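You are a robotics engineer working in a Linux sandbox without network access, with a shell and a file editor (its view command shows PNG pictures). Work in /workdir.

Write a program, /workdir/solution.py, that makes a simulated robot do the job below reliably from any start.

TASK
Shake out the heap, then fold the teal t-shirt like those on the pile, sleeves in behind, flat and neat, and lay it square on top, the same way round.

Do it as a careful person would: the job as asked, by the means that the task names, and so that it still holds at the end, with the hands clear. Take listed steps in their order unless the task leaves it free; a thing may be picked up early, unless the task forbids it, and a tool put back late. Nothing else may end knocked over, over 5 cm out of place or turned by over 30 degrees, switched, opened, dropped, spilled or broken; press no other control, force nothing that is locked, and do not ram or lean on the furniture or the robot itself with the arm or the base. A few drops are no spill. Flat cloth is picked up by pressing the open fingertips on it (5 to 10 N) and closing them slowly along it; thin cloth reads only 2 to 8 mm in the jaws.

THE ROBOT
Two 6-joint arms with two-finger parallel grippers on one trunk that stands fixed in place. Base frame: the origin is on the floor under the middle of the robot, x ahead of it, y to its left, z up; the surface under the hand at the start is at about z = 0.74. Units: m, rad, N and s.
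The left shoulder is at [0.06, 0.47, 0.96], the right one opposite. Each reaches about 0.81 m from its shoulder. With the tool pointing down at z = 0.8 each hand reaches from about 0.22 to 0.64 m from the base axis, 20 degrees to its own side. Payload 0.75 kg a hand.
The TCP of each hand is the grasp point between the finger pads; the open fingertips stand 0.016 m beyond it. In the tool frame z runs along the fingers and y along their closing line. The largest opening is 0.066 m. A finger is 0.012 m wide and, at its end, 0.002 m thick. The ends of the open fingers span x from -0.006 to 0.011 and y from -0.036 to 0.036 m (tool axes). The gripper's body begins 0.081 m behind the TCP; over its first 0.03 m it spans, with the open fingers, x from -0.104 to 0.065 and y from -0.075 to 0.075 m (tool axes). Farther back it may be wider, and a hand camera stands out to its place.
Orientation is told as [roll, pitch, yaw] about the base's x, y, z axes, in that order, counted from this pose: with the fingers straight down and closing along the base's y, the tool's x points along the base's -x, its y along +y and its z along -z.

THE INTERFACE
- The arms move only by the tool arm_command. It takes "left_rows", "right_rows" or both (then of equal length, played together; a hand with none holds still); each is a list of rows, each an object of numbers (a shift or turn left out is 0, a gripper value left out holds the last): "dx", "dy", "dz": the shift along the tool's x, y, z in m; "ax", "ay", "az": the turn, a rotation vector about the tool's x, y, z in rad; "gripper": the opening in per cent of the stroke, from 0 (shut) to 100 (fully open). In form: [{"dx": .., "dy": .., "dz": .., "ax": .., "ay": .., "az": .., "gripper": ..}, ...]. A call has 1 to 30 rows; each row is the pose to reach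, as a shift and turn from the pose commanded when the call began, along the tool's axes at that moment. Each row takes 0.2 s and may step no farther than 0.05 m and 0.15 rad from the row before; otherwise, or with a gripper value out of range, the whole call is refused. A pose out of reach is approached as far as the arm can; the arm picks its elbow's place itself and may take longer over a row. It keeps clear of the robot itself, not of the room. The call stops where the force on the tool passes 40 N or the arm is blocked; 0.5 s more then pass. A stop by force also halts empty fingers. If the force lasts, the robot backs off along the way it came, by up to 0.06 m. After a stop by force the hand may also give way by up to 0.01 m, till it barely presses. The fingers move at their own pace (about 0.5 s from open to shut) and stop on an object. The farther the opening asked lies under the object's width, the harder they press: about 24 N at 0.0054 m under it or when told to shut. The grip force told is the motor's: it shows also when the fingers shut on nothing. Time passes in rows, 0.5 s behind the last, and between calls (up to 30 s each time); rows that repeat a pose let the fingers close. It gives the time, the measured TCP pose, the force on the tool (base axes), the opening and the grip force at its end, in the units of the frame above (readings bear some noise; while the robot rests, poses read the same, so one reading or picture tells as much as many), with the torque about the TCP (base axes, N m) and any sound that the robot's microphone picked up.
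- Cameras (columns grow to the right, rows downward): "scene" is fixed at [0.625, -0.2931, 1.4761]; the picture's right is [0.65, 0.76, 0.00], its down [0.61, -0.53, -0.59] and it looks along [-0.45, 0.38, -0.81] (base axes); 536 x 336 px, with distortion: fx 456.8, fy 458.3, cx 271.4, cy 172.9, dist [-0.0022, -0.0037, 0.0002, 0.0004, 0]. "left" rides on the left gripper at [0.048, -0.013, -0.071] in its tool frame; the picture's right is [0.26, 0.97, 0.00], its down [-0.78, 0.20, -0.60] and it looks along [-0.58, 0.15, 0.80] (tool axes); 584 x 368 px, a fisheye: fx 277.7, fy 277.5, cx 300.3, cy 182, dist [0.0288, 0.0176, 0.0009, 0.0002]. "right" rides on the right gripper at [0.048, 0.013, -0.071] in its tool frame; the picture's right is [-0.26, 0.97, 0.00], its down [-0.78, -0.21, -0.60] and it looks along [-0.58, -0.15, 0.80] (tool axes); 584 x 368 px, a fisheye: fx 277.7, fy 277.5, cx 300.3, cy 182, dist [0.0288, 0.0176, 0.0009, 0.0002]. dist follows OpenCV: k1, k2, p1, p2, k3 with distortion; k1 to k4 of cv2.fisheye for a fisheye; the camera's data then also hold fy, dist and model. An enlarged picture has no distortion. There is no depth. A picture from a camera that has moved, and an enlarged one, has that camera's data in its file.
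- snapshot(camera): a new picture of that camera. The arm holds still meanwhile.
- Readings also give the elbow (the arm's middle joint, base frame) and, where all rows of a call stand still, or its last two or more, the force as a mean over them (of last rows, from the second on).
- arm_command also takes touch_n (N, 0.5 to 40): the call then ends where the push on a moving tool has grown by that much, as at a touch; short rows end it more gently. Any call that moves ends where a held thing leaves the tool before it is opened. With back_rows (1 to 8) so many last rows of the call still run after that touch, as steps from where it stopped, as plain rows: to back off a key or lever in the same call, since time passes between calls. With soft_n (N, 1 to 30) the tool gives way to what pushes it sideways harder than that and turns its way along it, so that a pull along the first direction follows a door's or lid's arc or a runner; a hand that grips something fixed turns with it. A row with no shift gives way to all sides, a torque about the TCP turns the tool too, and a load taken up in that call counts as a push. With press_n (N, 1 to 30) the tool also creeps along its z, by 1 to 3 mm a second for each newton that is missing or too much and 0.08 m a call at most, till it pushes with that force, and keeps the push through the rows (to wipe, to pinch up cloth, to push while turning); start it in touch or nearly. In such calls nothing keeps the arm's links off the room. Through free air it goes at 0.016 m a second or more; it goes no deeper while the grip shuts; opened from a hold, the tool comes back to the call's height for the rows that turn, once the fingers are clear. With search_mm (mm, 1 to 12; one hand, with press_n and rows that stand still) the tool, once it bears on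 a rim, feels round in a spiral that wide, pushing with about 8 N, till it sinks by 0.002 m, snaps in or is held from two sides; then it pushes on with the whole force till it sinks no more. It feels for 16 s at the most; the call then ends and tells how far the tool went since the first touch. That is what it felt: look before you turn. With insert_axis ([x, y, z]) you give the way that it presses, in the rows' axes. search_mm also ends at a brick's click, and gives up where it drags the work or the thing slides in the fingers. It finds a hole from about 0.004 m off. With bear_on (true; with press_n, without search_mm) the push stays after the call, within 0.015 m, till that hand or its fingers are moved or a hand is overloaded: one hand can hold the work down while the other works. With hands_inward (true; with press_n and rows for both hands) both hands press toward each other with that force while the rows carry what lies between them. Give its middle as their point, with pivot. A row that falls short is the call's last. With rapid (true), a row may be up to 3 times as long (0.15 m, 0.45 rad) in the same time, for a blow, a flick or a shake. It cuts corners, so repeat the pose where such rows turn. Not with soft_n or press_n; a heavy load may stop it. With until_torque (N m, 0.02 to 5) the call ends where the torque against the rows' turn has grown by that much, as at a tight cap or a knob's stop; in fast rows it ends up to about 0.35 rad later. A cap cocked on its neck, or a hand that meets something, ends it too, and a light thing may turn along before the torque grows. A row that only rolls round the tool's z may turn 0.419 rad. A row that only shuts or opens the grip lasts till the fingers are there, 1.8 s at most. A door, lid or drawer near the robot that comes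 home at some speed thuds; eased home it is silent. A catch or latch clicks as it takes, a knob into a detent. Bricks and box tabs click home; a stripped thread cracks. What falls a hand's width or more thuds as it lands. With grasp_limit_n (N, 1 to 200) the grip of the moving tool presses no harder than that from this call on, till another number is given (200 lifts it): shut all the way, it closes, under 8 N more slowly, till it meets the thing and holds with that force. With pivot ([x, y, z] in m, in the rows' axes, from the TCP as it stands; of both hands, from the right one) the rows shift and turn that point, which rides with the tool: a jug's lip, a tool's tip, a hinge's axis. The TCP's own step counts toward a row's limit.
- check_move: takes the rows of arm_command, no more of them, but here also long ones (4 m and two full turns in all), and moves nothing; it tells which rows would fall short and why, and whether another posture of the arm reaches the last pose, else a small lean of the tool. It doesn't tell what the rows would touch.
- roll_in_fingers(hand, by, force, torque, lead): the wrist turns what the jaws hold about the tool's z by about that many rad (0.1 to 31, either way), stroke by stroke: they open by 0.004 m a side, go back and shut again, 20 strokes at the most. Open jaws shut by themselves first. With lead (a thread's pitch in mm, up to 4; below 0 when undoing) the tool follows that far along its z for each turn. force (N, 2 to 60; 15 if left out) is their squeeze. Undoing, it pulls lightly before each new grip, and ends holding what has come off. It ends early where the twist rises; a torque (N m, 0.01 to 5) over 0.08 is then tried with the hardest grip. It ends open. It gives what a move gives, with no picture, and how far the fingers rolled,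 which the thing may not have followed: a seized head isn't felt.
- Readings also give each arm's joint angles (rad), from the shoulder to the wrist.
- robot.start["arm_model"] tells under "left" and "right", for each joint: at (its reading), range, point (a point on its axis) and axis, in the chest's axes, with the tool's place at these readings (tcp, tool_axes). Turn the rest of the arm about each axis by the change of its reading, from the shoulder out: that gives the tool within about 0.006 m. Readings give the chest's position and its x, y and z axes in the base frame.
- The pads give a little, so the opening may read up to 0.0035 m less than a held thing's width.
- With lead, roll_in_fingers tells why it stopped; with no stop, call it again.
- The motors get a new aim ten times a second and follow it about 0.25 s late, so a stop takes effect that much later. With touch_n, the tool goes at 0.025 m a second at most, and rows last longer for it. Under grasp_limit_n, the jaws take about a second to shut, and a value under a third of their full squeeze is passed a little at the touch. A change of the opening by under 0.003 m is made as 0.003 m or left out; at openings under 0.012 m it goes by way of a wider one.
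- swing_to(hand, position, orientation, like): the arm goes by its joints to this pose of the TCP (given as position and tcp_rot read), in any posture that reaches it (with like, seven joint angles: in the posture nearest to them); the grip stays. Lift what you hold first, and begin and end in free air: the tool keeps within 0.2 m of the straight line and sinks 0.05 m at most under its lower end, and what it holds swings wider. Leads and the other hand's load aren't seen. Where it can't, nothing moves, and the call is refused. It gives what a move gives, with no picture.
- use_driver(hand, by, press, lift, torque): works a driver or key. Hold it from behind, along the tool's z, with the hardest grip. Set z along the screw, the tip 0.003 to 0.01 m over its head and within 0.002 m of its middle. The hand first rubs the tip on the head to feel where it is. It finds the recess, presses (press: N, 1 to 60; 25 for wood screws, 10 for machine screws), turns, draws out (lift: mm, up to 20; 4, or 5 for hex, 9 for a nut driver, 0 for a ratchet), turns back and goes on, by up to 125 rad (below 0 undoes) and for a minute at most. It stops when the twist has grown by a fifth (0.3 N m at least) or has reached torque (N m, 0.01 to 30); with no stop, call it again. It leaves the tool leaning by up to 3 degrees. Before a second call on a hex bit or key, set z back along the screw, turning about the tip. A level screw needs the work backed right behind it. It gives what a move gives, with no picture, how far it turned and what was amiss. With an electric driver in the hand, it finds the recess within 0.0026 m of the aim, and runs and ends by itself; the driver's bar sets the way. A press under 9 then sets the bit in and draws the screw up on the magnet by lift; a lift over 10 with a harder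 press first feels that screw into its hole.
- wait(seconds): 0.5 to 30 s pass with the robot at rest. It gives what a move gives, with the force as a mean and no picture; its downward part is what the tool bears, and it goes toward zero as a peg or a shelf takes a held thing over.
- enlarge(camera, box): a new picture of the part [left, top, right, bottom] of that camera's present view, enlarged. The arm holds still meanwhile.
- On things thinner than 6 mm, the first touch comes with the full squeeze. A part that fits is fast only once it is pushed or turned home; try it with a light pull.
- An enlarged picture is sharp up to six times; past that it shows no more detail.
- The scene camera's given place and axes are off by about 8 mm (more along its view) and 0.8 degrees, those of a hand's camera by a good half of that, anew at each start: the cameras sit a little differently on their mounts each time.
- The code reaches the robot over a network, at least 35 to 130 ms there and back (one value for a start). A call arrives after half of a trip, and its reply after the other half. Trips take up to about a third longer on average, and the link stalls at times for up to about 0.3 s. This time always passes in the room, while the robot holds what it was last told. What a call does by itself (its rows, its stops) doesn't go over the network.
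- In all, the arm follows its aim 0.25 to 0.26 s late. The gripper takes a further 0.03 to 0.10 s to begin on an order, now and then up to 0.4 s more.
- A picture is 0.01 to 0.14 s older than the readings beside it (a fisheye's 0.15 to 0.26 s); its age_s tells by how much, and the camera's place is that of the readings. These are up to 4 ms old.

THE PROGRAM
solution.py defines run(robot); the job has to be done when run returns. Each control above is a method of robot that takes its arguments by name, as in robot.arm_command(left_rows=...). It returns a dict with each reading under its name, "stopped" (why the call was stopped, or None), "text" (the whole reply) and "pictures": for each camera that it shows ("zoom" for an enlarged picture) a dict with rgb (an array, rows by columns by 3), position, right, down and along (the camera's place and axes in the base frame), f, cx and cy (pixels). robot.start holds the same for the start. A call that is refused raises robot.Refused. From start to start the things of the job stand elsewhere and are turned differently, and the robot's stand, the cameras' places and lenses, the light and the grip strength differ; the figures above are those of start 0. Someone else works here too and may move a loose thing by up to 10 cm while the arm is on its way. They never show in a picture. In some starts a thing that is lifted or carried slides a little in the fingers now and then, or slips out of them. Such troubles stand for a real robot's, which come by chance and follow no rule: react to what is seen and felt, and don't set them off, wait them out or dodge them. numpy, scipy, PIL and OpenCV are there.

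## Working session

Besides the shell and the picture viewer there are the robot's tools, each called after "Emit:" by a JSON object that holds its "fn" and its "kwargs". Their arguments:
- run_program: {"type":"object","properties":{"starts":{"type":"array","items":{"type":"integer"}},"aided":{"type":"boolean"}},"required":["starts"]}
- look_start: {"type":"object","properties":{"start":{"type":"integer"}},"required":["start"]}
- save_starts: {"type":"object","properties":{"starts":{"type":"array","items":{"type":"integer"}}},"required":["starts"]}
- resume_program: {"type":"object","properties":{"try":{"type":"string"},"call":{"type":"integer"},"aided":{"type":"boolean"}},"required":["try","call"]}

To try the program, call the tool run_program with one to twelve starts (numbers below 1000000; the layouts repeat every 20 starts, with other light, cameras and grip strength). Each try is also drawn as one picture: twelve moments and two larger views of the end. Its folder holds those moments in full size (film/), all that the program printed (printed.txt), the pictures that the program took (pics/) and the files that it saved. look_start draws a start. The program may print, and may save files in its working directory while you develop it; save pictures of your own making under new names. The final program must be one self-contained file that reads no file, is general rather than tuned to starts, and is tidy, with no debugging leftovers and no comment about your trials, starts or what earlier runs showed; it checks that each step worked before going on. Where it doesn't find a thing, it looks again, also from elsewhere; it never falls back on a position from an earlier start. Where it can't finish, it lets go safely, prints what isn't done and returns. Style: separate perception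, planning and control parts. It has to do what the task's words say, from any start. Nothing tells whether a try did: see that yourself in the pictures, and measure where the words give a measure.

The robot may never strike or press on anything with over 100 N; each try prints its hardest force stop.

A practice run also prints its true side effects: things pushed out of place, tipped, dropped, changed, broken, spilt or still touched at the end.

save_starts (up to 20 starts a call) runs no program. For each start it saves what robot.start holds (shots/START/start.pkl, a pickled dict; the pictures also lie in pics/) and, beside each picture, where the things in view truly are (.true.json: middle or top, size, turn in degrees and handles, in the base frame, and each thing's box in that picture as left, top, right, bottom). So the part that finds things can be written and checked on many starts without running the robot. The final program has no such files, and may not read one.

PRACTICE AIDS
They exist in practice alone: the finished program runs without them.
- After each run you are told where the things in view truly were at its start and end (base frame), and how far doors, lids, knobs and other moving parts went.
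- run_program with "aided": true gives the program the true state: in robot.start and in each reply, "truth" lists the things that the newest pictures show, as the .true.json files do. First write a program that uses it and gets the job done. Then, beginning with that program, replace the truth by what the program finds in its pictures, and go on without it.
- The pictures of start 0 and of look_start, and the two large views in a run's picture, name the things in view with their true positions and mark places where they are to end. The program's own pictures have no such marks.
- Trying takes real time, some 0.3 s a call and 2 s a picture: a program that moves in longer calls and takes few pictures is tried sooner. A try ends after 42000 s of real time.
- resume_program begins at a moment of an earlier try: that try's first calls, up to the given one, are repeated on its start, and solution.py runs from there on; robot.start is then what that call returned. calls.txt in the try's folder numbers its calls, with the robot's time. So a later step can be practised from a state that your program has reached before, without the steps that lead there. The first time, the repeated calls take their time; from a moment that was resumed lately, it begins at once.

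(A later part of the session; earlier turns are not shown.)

View /workdir/m.png

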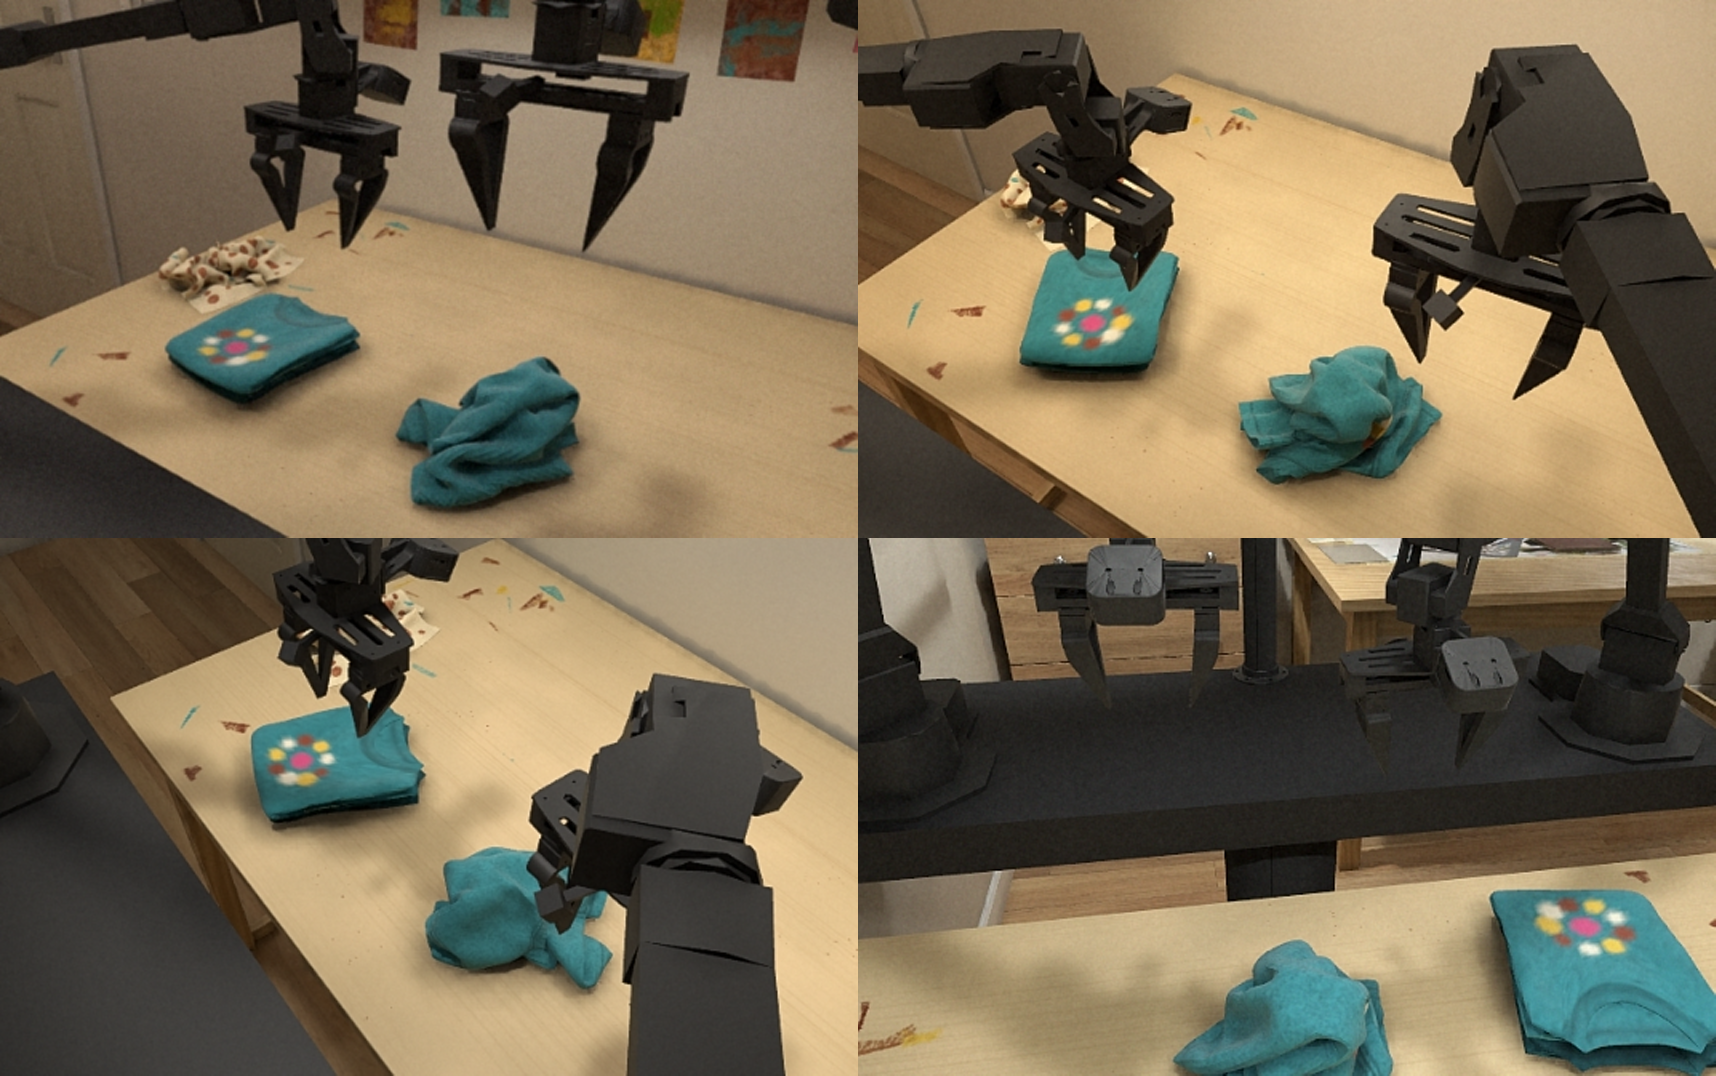

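```bash
cd /workdir; python3 -c "import mujoco; print(mujoco.__version__)"; mkdir -p dev; cat > dev/viz.py <<'EOF'
import cv2, numpy as np, pickle, json
def project(p, P):
    d = P - np.asarray(p['position'])
    x = d@np.asarray(p['right']); y = d@np.asarray(p['down']); z = d@np.asarray(p['along'])
    k = np.asarray(p.get('dist',[0,0,0,0,0]))
    if p.get('model')=='fisheye':
        r = np.hypot(x,y)+1e-12; t=np.arctan2(r,z); t2=t*t
        td = t*(1+t2*(k[0]+t2*(k[1]+t2*(k[2]+t2*k[3]))))
        u=x/r*td; v=y/r*td; ok = t<1.3
    else:
        ok=z>0.01; z=np.where(ok,z,1); u=x/z; v=y/z; r2=u*u+v*v
        s=1+r2*(k[0]+r2*k[1]); ok&=r2<2; u=u*s; v=v*s
    return np.stack([np.where(ok,u*p['f']+p['cx'],-1e4), np.where(ok,v*p.get('fy',p['f'])+p['cy'],-1e4)],-1)
def ortho(p, z=0.74, x0=0.1,x1=1.2,y0=-0.9,y1=0.9,res=0.002):
    xs=np.arange(x1,x0,-res); ys=np.arange(y1,y0,-res)
    X,Y=np.meshgrid(xs,ys,indexing='ij')
    uv=project(p,np.stack([X,Y,np.full_like(X,z)],-1)).astype(np.float32)
    im=cv2.remap(np.ascontiguousarray(p['rgb'][...,::-1]),uv[...,0],uv[...,1],cv2.INTER_LINEAR)
    for x in np.arange(np.ceil(x0*10)/10,x1,0.1):
        r=int((x1-x)/res); im[r:r+1,::4]=(255,255,255); cv2.putText(im,'%.1f'%x,(0,r),0,0.35,(0,255,255))
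    for y in np.arange(np.ceil(y0*10)/10,y1,0.1):
        c=int((y1-y)/res); im[::4,c:c+1]=(255,255,255); cv2.putText(im,'%.1f'%y,(c,10),0,0.35,(0,255,255))
    return im
EOF
python3 -c "
import sys; sys.path.insert(0,'dev')
from viz import *
L=lambda i,c: pickle.load(open(f'shots/{i}/start.pkl','rb'))['pictures'][c]
ims=[ortho(L(*a)) for a in [(5,'scene'),(16,'scene'),(19,'left'),(2,'right')]]
cv2.imwrite('m.png',np.vstack([np.hstack(ims[r*2:r*2+2]) for r in range(2)]))
"
```

```text
3.10.0
```

View /workdir/m.png

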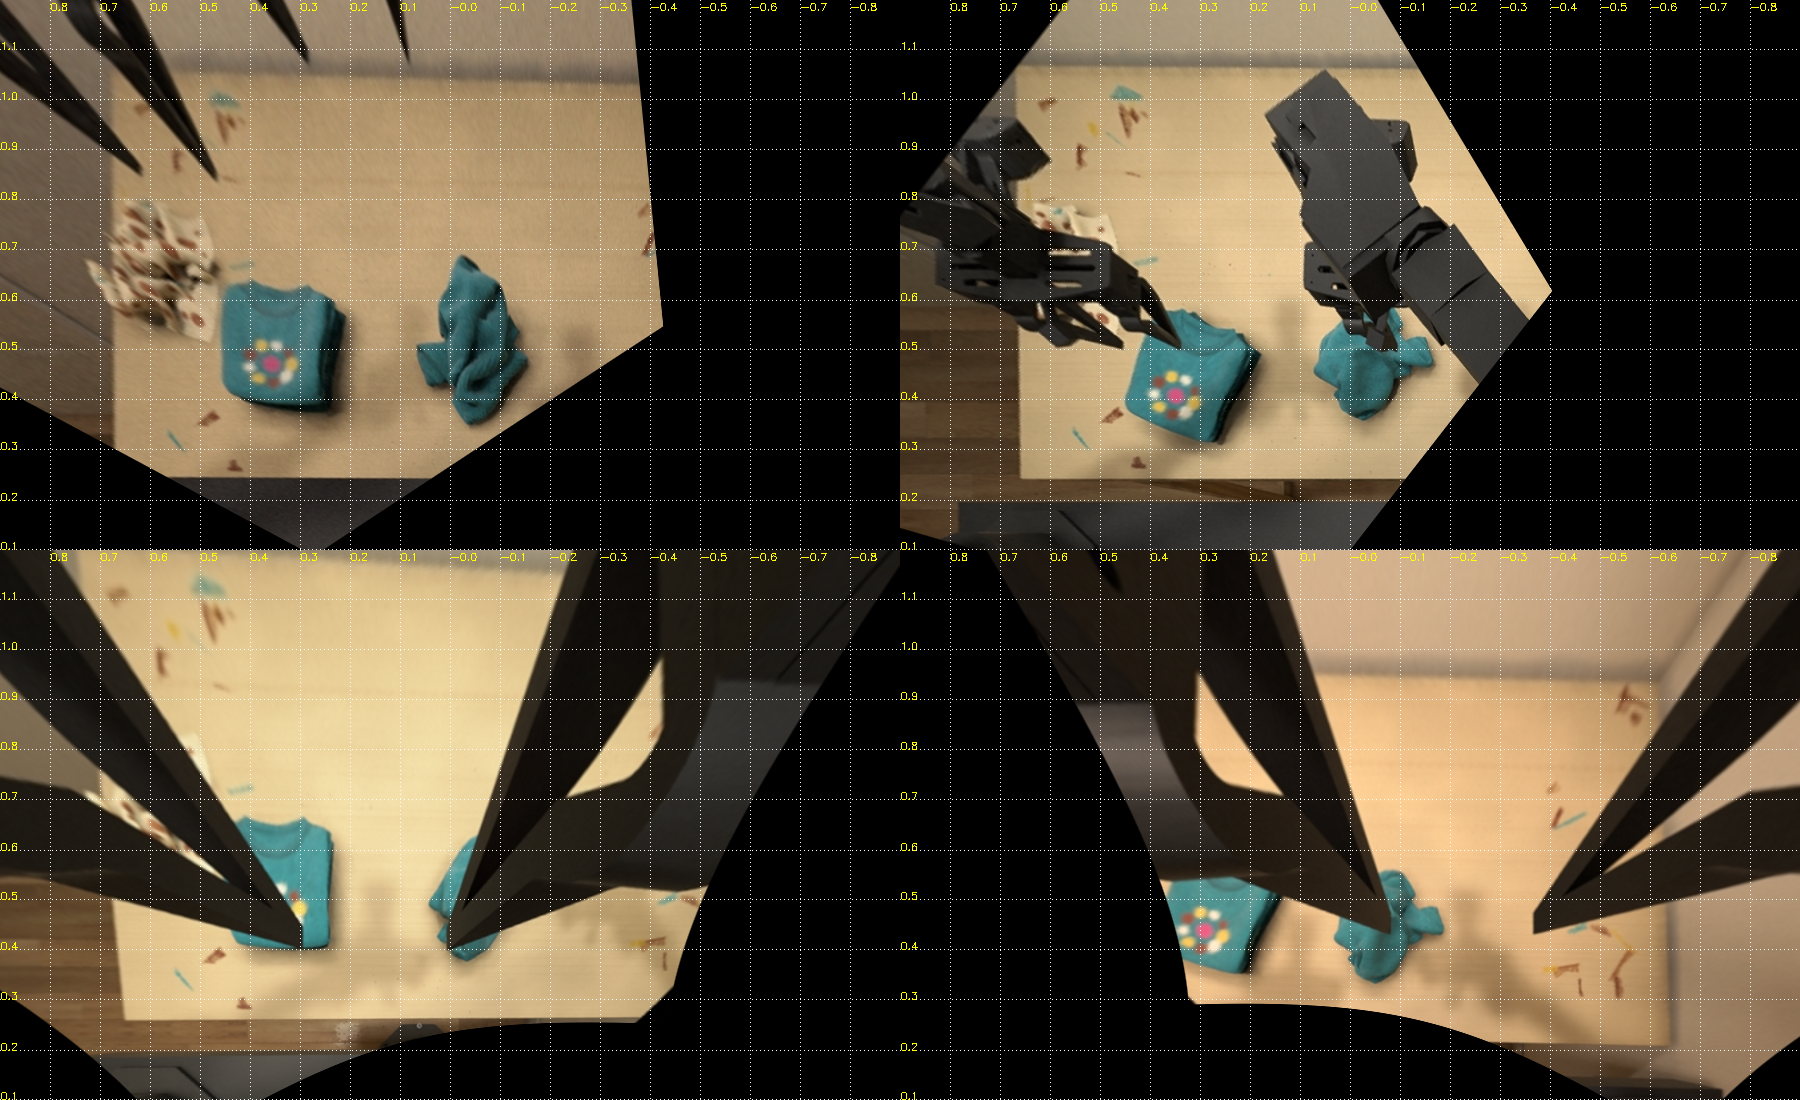

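```bash
cd /workdir; cat > dev/base0.py <<'EOF'
import numpy as np, cv2, time, pickle
from scipy.spatial.transform import Rotation as Rot
R0=np.diag([-1.,1.,-1.])
SH={'left':np.array([0.06,0.47,0.96]),'right':np.array([0.06,-0.47,0.96])}
def rpy(v): return Rot.from_euler('xyz',v).as_matrix()@R0
def ori(yaw=0,tilt=0,towards=0):
    ax=np.array([np.sin(towards),-np.cos(towards),0])
    return Rot.from_rotvec(ax*tilt).as_matrix()@Rot.from_euler('z',yaw).as_matrix()@R0
class Bot:
    def __init__(s,robot):
        s.r=robot; s.last=robot.start; s.log=[]
        s.R={h:R0.copy() for h in SH}
        for h in SH:
            if Rot.from_matrix(s.R[h].T@s.mR(h)).magnitude()>0.06: s.R[h]=s.mR(h)
        s.t0=time.time()
    def p(s,h): return np.array(s.last[h+'_position'])
    def mR(s,h): return rpy(s.last[h+'_tcp_rot'])
    def call(s,name,**k):
        t=time.time(); o=getattr(s.r,name)(**k)
        if 'left_position' in o: s.last=o
        s.log.append((name,k,o))
        print(len(s.log),name,'real %.1f'%(time.time()-t),'clock',o.get('clock'),'stop',o.get('stopped'),list(o.get('pictures',{})),[ (h[0],o.get(h+'_position'),o.get(h+'_tcp_rot'),o.get(h+'_wrist_force'),o.get(h+'_width')) for h in SH if h+'_rows' in k])
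        return o
    def move(s,goals,step=0.045,grip=None,hold=0,**k):
        n=1;d={}
        for h,(p,R) in goals.items():
            R=s.R[h] if R is None else R
            dp=s.R[h].T@(np.array(p)-s.p(h)) if p is not None else np.zeros(3); dr=Rot.from_matrix(s.R[h].T@R).as_rotvec()
            n=max(n,int(np.ceil(np.linalg.norm(dp)/step)),int(np.ceil(np.linalg.norm(dr)/0.14))); d[h]=(dp,dr,R)
        a={}
        for h,(dp,dr,R) in d.items():
            rows=[dict(zip(['dx','dy','dz','ax','ay','az'],map(float,np.r_[dp,dr]*min(1,(i+1)/n)))) for i in range(n+hold)]
            if grip is not None:
                for r in rows: r['gripper']=grip
            a[h+'_rows']=rows; s.R[h]=R
        return s.call('arm_command',**a,**k)
    def snap(s,c): return s.call('snapshot',camera=c)
    def save(s): pickle.dump((s.r.start,s.log),open('log.pkl','wb'))
EOF
cat dev/base0.py > solution.py; cat >> solution.py <<'EOF'
def run(robot):
    b=Bot(robot)
    print(robot.start['truth'])
    print(robot.check_move(right_rows=[dict(dx=-0.5)])['text'])
    o=b.move({'left':([0.35,0.25,1.2],ori(0,0.3,0)),'right':([0.45,-0.06,0.93],ori())})
    print(o['text']); print(o.keys())
    b.snap('left')
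    o=b.move({'right':([0.45,-0.06,0.78],None)},touch_n=8); print(o['text'])
    o=b.move({'right':(None,None)},grip=0,hold=4); print(o['text'])
    b.move({'right':([0.45,-0.1,1.0],None)})
    b.move({'right':([0.45,-0.1,1.3],ori(0.7,0.9,0.7))})
    b.move({'left':([0.35,0.35,1.1],ori(-1.2,0.9,-1.2))})
    o=b.snap('left'); b.snap('scene'); print(o['truth'])
    b.save()
EOF
```

```text
(no output)
```

Emit:
{"fn": "run_program", "kwargs": {"starts": [5], "aided": true}}

```text
start 5: the program ran to its end; ended at 21 s after 10 calls; force stops 0; side effects: paint tee is still touched; picture: runs/003_start5/film.png
truly, at the start (base frame, m): teal t-shirt middle [0.475, -0.086, 0.771], its own corners (two of the hem, then the upper outer ends) [[0.466, -0.126, 0.741], [0.447, -0.076, 0.742], [0.463, 0.034, 0.741], [0.531, -0.123, 0.741]], the middle of its top edge [0.475, -0.062, 0.783], 20% lying open; folded teal t-shirt middle [0.475, 0.277, 0.771], turned -94.0 degrees; folded teal t-shirt middle [0.485, 0.276, 0.75], turned -97.0 degrees
truly, at the end (base frame, m): teal t-shirt middle [0.489, -0.08, 1.099], its own corners (two of the hem, then the upper outer ends) [[0.533, -0.111, 0.88], [0.454, -0.017, 0.963], [0.427, -0.067, 1.123], [0.502, -0.019, 1.036]], the middle of its top edge [0.465, -0.079, 1.233], 11% lying open; folded teal t-shirt middle [0.475, 0.277, 0.771], turned -94.0 degrees; folded teal t-shirt middle [0.485, 0.276, 0.75], turned -97.0 degrees
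 2.2]
right_ft_torque: [-0.06, 0.01, 0.02]
right_width: 0.0661
right_grasp_force: 0.1
right_joint angles: [0.81, 0.99, 0.0, 0.881, 0.0, 1.288, 0.803]
right_elbow: [0.2561, -0.265, 1.075]
right joints allow a turn about the tool's z of: [2.269, -3.84]
chest position: [0.0001, -0.0001, 0.9599]
chest axes: [[1.0, 0.0, 0.0], [0.0, 1.0, 0.0], [0.0, 0.0, 1.0]]
4 arm_command real 54.1 clock 14.7 stop None [] [('r', [0.4513, -0.0609, 0.7839], [-0.016, 0.011, 0.007], [-0.3, 0.8, 0.7], 0.0067)]
clock: 14.7
left_position: [0.3539, 0.2456, 1.1979]
left_tcp_rot: [0.023, -0.269, -0.014]
left_wrist_force: [0.9, 0.1, -1.7]
left_mean force: [-0.14, 0.0, -1.68]
left_ft_torque: [-0.03, -0.06, 0.0]
left_width: 0.0661
left_grasp_force: 0.1
left_joint angles: [0.757, 0.007, 0.0, 1.112, -0.204, 1.833, 0.674]
left_elbow: [0.1051, 0.4281, 1.26]
right_position: [0.4513, -0.0609, 0.7839]
right_tcp_rot: [-0.016, 0.011, 0.007]
right_wrist_force: [-0.3, 0.8, 0.7]
right_mean force: [0.09, 0.37, 1.03]
right_ft_torque: [0.03, 0.04, -0.02]
right_width: 0.0067
right_grasp_force: 12.7
right_joint angles: [0.808, 0.993, 0.0, 0.883, -0.002, 1.285, 0.801]
right_elbow: [0.2558, -0.265, 1.0742]
right joints allow a turn about the tool's z of: [2.269, -3.84]
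chest position: [0.0001, -0.0001, 0.9599]
chest axes: [[1.0, 0.0, 0.0], [0.0, 1.0, 0.0], [0.0, 0.0, 1.0]]
5 arm_command real 13.0 clock 16.2 stop None [] [('r', [0.4503, -0.098, 0.9811], [-0.04, 0.037, 0.005], [-1.7, -1.3, -1.9], 0.0064)]
6 arm_command real 13.4 clock 18.2 stop None [] [('r', [0.4561, -0.099, 1.2309], [0.071, -0.637, 0.471], [-2.4, -0.1, -1.3], 0.0062)]
7 arm_command real 15.5 clock 20.8 stop None [] [('l', [0.3479, 0.3554, 1.1106], [-0.014, -0.89, -1.191], [-0.3, -0.4, 0.7], 0.0661)]
8 snapshot real 1.5 clock None stop None ['left'] []
9 snapshot real 0.9 clock None stop None ['scene'] []
[{'name': 'teal t-shirt', 'centre': [0.489, -0.08, 1.099], 'corners': [[0.419, -0.109, 1.19], [0.555, -0.127, 0.961], [0.543, -0.036, 1.032], [0.443, -0.006, 0.987]], 'top_z': 1.247, 'own_corners': [[0.533, -0.112, 0.88], [0.454, -0.017, 0.963], [0.427, -0.067, 1.123], [0.502, -0.02, 1.035]], 'lies_open': 0.11, 'neck': [0.465, -0.079, 1.233]}, {'name': 'folded teal t-shirt', 'centre': [0.475, 0.277, 0.771], 'size': [0.189, 0.229, 0.021], 'yaw': -94.0, 'tilt': 0, 'foot_top_z': [0.761, 0.782]}, {'name': 'folded teal t-shirt', 'centre': [0.485, 0.276, 0.75], 'size': [0.189, 0.229, 0.021], 'yaw': -97.0, 'tilt': 0, 'foot_top_z': [0.738, 0.762]}]
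```

```bash
cd /workdir; ls -R runs/003_start5; cat runs/003_start5/calls.txt | cut -c1-300; head -60 runs/003_start5/printed.txt | cut -c1-600
```

```text
runs/003_start5:
calls.txt
film
film.png
log.pkl
pics
printed.txt
solution.py

runs/003_start5/film:
00_0s.png
01_0s.png
02_8s.png
03_8s.png
04_15s.png
05_15s.png
06_21s.png
07_21s.png
08_21s.png
09_21s.png
10_21s.png
11_21s.png

runs/003_start5/pics:
000_left.json
000_left.png
000_right.json
000_right.png
000_scene.json
000_scene.png
003_left.json
003_left.png
012_left.json
012_left.png
013_scene.json
013_scene.png
1 0.1 s check_move
2 1.8 s arm_command
3 1.9 s snapshot
4 8.3 s arm_command
5 14.7 s arm_command
6 16.2 s arm_command
7 18.2 s arm_command
8 20.8 s arm_command
9 20.9 s snapshot
10 20.9 s snapshot
[{'name': 'teal t-shirt', 'centre': [0.475, -0.086, 0.771], 'corners': [[0.347, -0.055, 0.744], [0.474, -0.175, 0.746], [0.583, -0.113, 0.778], [0.468, 0.036, 0.753]], 'top_z': 0.837, 'own_corners': [[0.466, -0.126, 0.741], [0.447, -0.076, 0.742], [0.463, 0.034, 0.741], [0.531, -0.123, 0.741]], 'lies_open': 0.2, 'neck': [0.475, -0.062, 0.783]}, {'name': 'folded teal t-shirt', 'centre': [0.475, 0.277, 0.771], 'size': [0.189, 0.229, 0.021], 'yaw': -94.0, 'tilt': 0, 'foot_top_z': [0.761, 0.782]}, {'name': 'folded teal t-shirt', 'centre': [0.485, 0.276, 0.75], 'size': [0.189, 0.229, 0.021], 'yaw':
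right hand would fall short: row 1 (row 1: joint 5 at its end (1 is at the shoulder); short by 0.322 m and 0.0 rad; no clear posture reaches the last pose from here)
1 arm_command real 1.0 clock 1.8 stop None [] [('l', [0.3541, 0.2454, 1.1975], [0.021, -0.269, -0.012], [0.3, 0.6, -2.2], 0.0661), ('r', [0.4437, -0.0598, 0.9251], [-0.024, 0.025, 0.004], [-4.3, -3.7, -1.8], 0.0661)]
clock: 1.8
left_position: [0.3541, 0.2454, 1.1975]
left_tcp_rot: [0.021, -0.269, -0.012]
left_wrist_force: [0.3, 0.6, -2.2]
left_ft_torque: [-0.06, 0.03, 0.04]
left_width: 0.0661
left_grasp_force: 0.1
left_joint angles: [0.757, 0.007, 0.0, 1.114, -0.204, 1.831, 0.675]
left_elbow: [0.1051, 0.4281, 1.26]
right_position: [0.4437, -0.0598, 0.9251]
right_tcp_rot: [-0.024, 0.025, 0.004]
right_wrist_force: [-4.3, -3.7, -1.8]
right_ft_torque: [-0.02, -0.03, 0.0]
right_width: 0.0661
right_grasp_force: 0.1
right_joint angles: [0.819, 0.88, 0.0, 0.627, 0.0, 1.67, 0.813]
right_elbow: [0.2442, -0.2739, 1.105]
left joints allow a turn about the tool's z of: [3.665, -2.269]
right joints allow a turn about the tool's z of: [2.094, -3.84]
chest position: [0.0001, -0.0001, 0.9599]
chest axes: [[1.0, 0.0, 0.0], [0.0, 1.0, 0.0], [0.0, 0.0, 1.0]]
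dict_keys(['stopped', 'text', 'clock', 'left_position', 'left_tcp_rot', 'left_wrist_force', 'left_ft_torque', 'left_width', 'left_grasp_force', 'left_joint angles', 'left_elbow', 'right_position', 'right_tcp_rot', 'right_wrist_force', 'right_ft_torque', 'right_width', 'right_grasp_force', 'right_joint angles', 'right_elbow', "left joints allow a turn about the tool's z of", "right joints allow a turn about the tool's z of", 'chest position', 'chest axes', 'truth', 'pictures'])
2 snapshot real 0.8 clock None stop None ['left'] []
3 arm_command real 17.6 clock 8.3 stop None [] [('r', [0.4511, -0.0595, 0.787], [-0.01, 0.011, 0.005], [1.1, 0.5, 2.2], 0.0661)]
clock: 8.3
left_position: [0.3539, 0.2456, 1.1979]
left_tcp_rot: [0.023, -0.269, -0.014]
left_wrist_force: [0.4, 0.1, -1.7]
left_ft_torque: [-0.02, -0.01, 0.03]
left_width: 0.0661
left_grasp_force: 0.0
left_joint angles: [0.757, 0.007, 0.0, 1.112, -0.204, 1.833, 0.674]
left_elbow: [0.1051, 0.4281, 1.26]
right_position: [0.4511, -0.0595, 0.787]
right_tcp_rot: [-0.01, 0.011, 0.005]
right_wrist_force: [1.1, 0.5, 2.2]
right_ft_torque: [-0.06, 0.01, 0.02]
right_width: 0.0661
right_grasp_force: 0.1
right_joint angles: [0.81, 0.99, 0.0, 0.881, 0.0, 1.288, 0.803]
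right_elbow: [0.2561, -0.265, 1.075]
right joints allow a turn about the tool's z of: [2.269, -3.84]
chest position: [0.0001, -0.0001, 0.9599]
chest axes: [[1.0, 0.0, 0.0], [0.0, 1.0, 0.0], [0.0, 0.0, 1.0]]
4 arm_command real 54.1 clock 14.7 stop None [] [('r', [0.4513, -0.0609, 0.7839], [-0.016, 0.011, 0.007], [-0.3, 0.8, 0.7], 0.0067)]
clock: 14.7
left_position: [0.3539, 0.2456, 1.1979]
left_tcp_rot: [0.023, -0.269, -0.014]
left_wrist_force: [0.9, 0.1, -1.7]
left_mean force: [-0.14, 0.0, -1.68]
left_ft_torque: [-0.03, -0.06, 0.0]
left_width: 0.0661
left_grasp_force: 0.1
left_joint angles: [0.757, 0.007, 0.0, 1.112, -0.204, 1.833, 0.674]
left_elbow: [0.1051, 0.4281, 1.26]
right_position: [0.4513, -0.0609, 0.7839]
right_tcp_rot: [-0.016, 0.011, 0.007]
```

View /workdir/runs/003_start5/film.png

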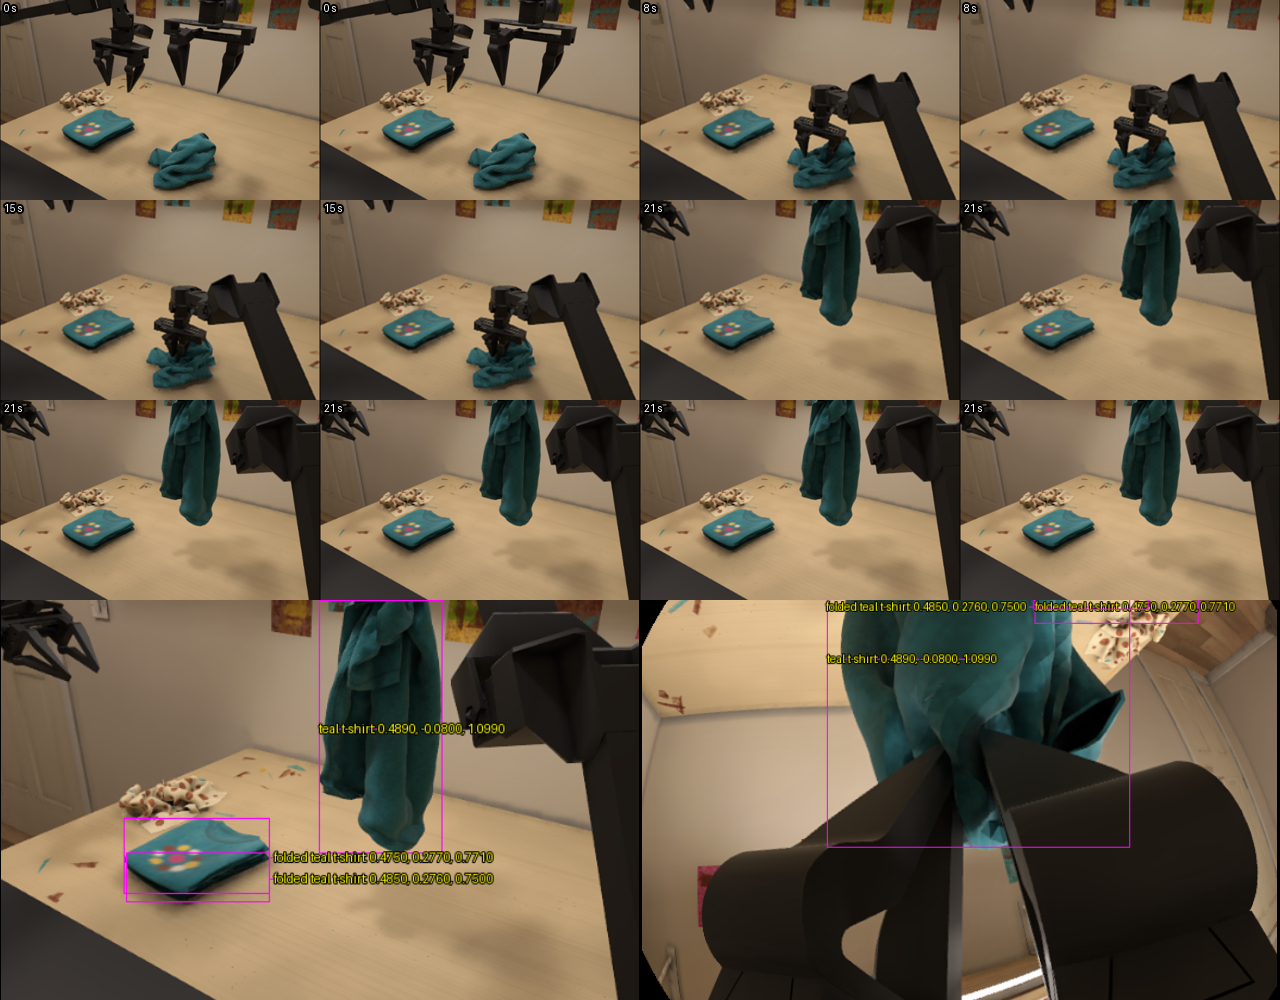

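```bash
cd /workdir; python3 -c "
import pickle
s,log=pickle.load(open('runs/003_start5/log.pkl','rb'))
print(log[5][2]['text'][:1500]); print(log[7][2]['text'], log[7][2].keys())
"
cat > dev/kin.py <<'EOF'
import numpy as np
from scipy.spatial.transform import Rotation as Rot
R0=np.diag([-1.,1.,-1.])
SH={'left':np.array([0.06,0.47,0.96]),'right':np.array([0.06,-0.47,0.96])}
L1=np.hypot(0.3,0.06); A1=np.arctan2(0.06,0.3); L2=0.3; L3=0.1997
LO=np.array([-3.054,-1.815,0.035,-3.054,-1.8326,-3.054]); HI=np.array([3.054,1.2217,3.1067,3.054,2.199,3.054])
def Rz(a): c,s=np.cos(a),np.sin(a); return np.array([[c,-s,0],[s,c,0],[0,0,1.]])
def Ry(a): c,s=np.cos(a),np.sin(a); return np.array([[c,0,s],[0,1,0],[-s,0,c]])
def Rx(a): c,s=np.cos(a),np.sin(a); return np.array([[1,0,0],[0,c,-s],[0,s,c]])
def q6(q7): q=np.asarray(q7,float); return q[[0,1,3,4,5,6]]
def fk(h,q,full=False):
    s=-1 if h=='left' else 1
    A=Rz(s*q[0]); B=A@Ry(q[1]); e=SH[h]+B@np.array([0.06,0,0.3]); C=B@Ry(q[2]); w=e+C[:,2]*L2
    D=C@Rz(s*q[3]); E=D@Ry(q[4]); F=E@Rz(s*q[5]); p=w+F[:,2]*L3
    if full: return p,F,np.array([SH[h],SH[h],e,w,w,w]),np.array([[0,0,s],A[:,1],A[:,1],s*C[:,2],D[:,1],s*F[:,2]])
    return p,F
def ik(h,p,R,near=None):
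    s=-1 if h=='left' else 1
    w=np.asarray(p)-R[:,2]*L3-SH[h]; yaw=np.arctan2(w[1],w[0]); r=np.hypot(w[0],w[1]); d=np.linalg.norm(w)
    if d>L1+L2: return None
    el=np.arccos(np.clip((d*d-L1*L1-L2*L2)/(2*L1*L2),-1,1))
    up=np.arctan2(r,w[2])-np.arctan2(L2*np.sin(el),L1+L2*np.cos(el))
    q2=up-A1; q3=el+A1
    M=(Rz(yaw)@Ry(q2+q3)).T@R
    sols=[]
    for sg in (1,-1):
        b=sg*np.arccos(np.clip(M[2,2],-1,1)); a=np.arctan2(sg*M[1,2],sg*M[0,2]); c=np.arctan2(sg*M[2,1],-sg*M[2,0])
        sols.append(np.array([s*yaw,q2,q3,s*a,b,s*c]))
    if near is None: return sols[0]
    return min(sols,key=lambda q:np.abs(q-near).sum())
def margin(q): return -1 if q is None else min((q-LO).min(),(HI-q).min())
EOF
python3 -c "
import sys,pickle; sys.path.insert(0,'dev')
from kin import *
s,log=pickle.load(open('runs/003_start5/log.pkl','rb'))
np.set_printoptions(precision=4,suppress=True)
for o in [s]+[l[2] for l in log if 'left_position' in l[2]]:
  for h in SH:
    q=q6(o[h+'_joint angles']); p,R=fk(h,q); Rm=Rot.from_euler('xyz',o[h+'_tcp_rot']).as_matrix()@R0
    print(h,p-o[h+'_position'],Rot.from_matrix(R@Rm.T).as_rotvec(),q,ik(h,p,R)-q)
"
```

```text
clock: 18.2
left_position: [0.3539, 0.2456, 1.1979]
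left_tcp_rot: [0.023, -0.269, -0.014]
left_wrist_force: [0.1, 0.4, -1.6]
left_ft_torque: [-0.02, -0.03, 0.03]
left_width: 0.0661
left_grasp_force: 0.1
left_joint angles: [0.757, 0.007, 0.0, 1.112, -0.204, 1.833, 0.674]
left_elbow: [0.1051, 0.4281, 1.26]
right_position: [0.4561, -0.099, 1.2309]
right_tcp_rot: [0.071, -0.637, 0.471]
right_wrist_force: [-2.4, -0.1, -1.3]
right_ft_torque: [0.06, 0.03, -0.07]
right_width: 0.0062
right_grasp_force: 11.9
right_joint angles: [0.798, 0.564, 0.0, 0.236, -0.122, 1.712, 0.244]
right_elbow: [0.2068, -0.319, 1.182]
right hand out of reach, approached as far as the arm can: row 7 (row 7: the arm is stretched; short by 0.013 m and 0.035 rad)
right joints allow a turn about the tool's z of: [2.793, -3.142]
chest position: [0.0001, -0.0001, 0.9599]
chest axes: [[1.0, 0.0, 0.0], [0.0, 1.0, 0.0], [0.0, 0.0, 1.0]]
taken dict_keys(['stopped', 'text', 'taken', 'truth', 'pictures'])
left [-0.0002 -0.0007 -0.0002] [-0.0001 -0.0004 -0.0022] [0.969 0.6   0.803 0.002 1.763 0.962] [ 0. -0.  0. -0.  0.  0.]
right [-0.0002  0.0006 -0.0004] [0.0005 0.0019 0.0008] [0.864 0.04  1.395 0.    1.731 0.859] [ 0. -0. -0.  0.  0.  0.]
left [ 0.0004  0.0002 -0.    ] [ 0.0014  0.0009 -0.0012] [ 0.757  0.007  1.114 -0.204  1.831  0.675] [ 0. -0.  0.  0. -0.  0.]
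right [-0.      0.0002 -0.0006] [-0.0017 -0.0007  0.0017] [0.819 0.88  0.627 0.    1.67  0.813] [ 0. -0.  0.  0. -0. -0.]
left [0.0004 0.0002 0.0001] [-0.0004  0.001  -0.0003] [ 0.757  0.007  1.112 -0.204  1.833  0.674] [-0. -0.  0.  0. -0. -0.]
right [-0.0003  0.0001 -0.0009] [-0.0025  0.0011  0.002 ] [0.81  0.99  0.881 0.    1.288 0.803] [ 0. -0.  0.  0.  0.  0.]
left [0.0004 0.0002 0.0001] [-0.0004  0.001  -0.0003] [ 0.757  0.007  1.112 -0.204  1.833  0.674] [-0. -0.  0.  0. -0. -0.]
right [ 0.0003  0.     -0.0001] [0.0007 0.0011 0.0005] [ 0.808  0.993  0.883 -0.002  1.285  0.801] [ 0. -0.  0. -0. -0. -0.]
left [0.0004 0.0002 0.0001] [-0.0004  0.001  -0.0003] [ 0.757  0.007  1.112 -0.204  1.833  0.674] [-0. -0.  0.  0. -0. -0.]
right [-0.      0.0004  0.0006] [ 0.0012 -0.0002  0.0006] [ 0.763  0.785  0.614 -0.003  1.796  0.756] [ 0. -0.  0.  0. -0.  0.]
left [0.0004 0.0002 0.0001] [-0.0004  0.001  -0.0003] [ 0.757  0.007  1.112 -0.204  1.833  0.674] [-0. -0.  0.  0. -0. -0.]
right [ 0.0001  0.0009 -0.0008] [-0.0004  0.002   0.0033] [ 0.798  0.564  0.236 -0.122  1.712  0.244] [ 0. -0.  0. -0. -0.  0.]
left [ 0.0004 -0.      0.0001] [ 0.0019 -0.0005  0.0003] [-0.129 -0.408  2.054  0.887  1.342 -1.471] [-0. -0.  0.  0.  0.  0.]
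right [-0.0001  0.0004  0.0003] [ 0.0005 -0.0007  0.0019] [ 0.798  0.565  0.23  -0.122  1.714  0.244] [ 0. -0.  0.  0. -0.  0.]
```

```bash
cd /workdir; cat dev/kin.py dev/base0.py > solution.py; cat >> solution.py <<'EOF'
def swing(b,h,p,R):
    o=b.call('swing_to',hand=h,position=[float(v) for v in p],orientation=[float(v) for v in Rot.from_matrix(R@R0.T).as_euler('xyz')])
    b.R[h]=R; return o
def run(robot):
    b=Bot(robot); rng=np.random.default_rng(1)
    b.move({'left':([0.25,0.45,1.15],ori()),'right':([0.25,-0.45,1.15],ori())})
    b.snap('scene')
    for h,s in (('left',1),('right',-1)):
        n=0
        while n<22:
            p=np.array([rng.uniform(0.28,0.7),s*rng.uniform(-0.1,0.45),rng.uniform(0.9,1.35)])
            tw=np.arctan2(p[1]-SH[h][1],p[0]-0.06)
            R=ori(tw+rng.uniform(-2.4,2.4),rng.uniform(0,0.7),tw+rng.normal()*0.7)
            q=ik(h,p,R)
            if margin(q)<0.12 or q[2]<0.4 or q[4]<0.3: continue
            al=R@np.array([-0.58,0.15*s,0.8]); 
            if al[2]>-0.65: continue
            c=p+al*(0.74-p[2])/al[2]
            if not(0.3<c[0]<0.9 and abs(c[1])<0.55): continue
            try: o=swing(b,h,p,R)
            except robot.Refused as e: print('refused',e); continue
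            if n==0: print(o['text'])
            b.log[-1]+=((p,R),)
            b.call('wait',seconds=0.5)
            b.snap(h); n+=1
            if n in (1,2): b.call('enlarge',camera=h,box=[200,60,400,260])
        swing(b,h,[0.25,0.45*s,1.15],ori())
    b.save()
EOF
```

```text
(no output)
```

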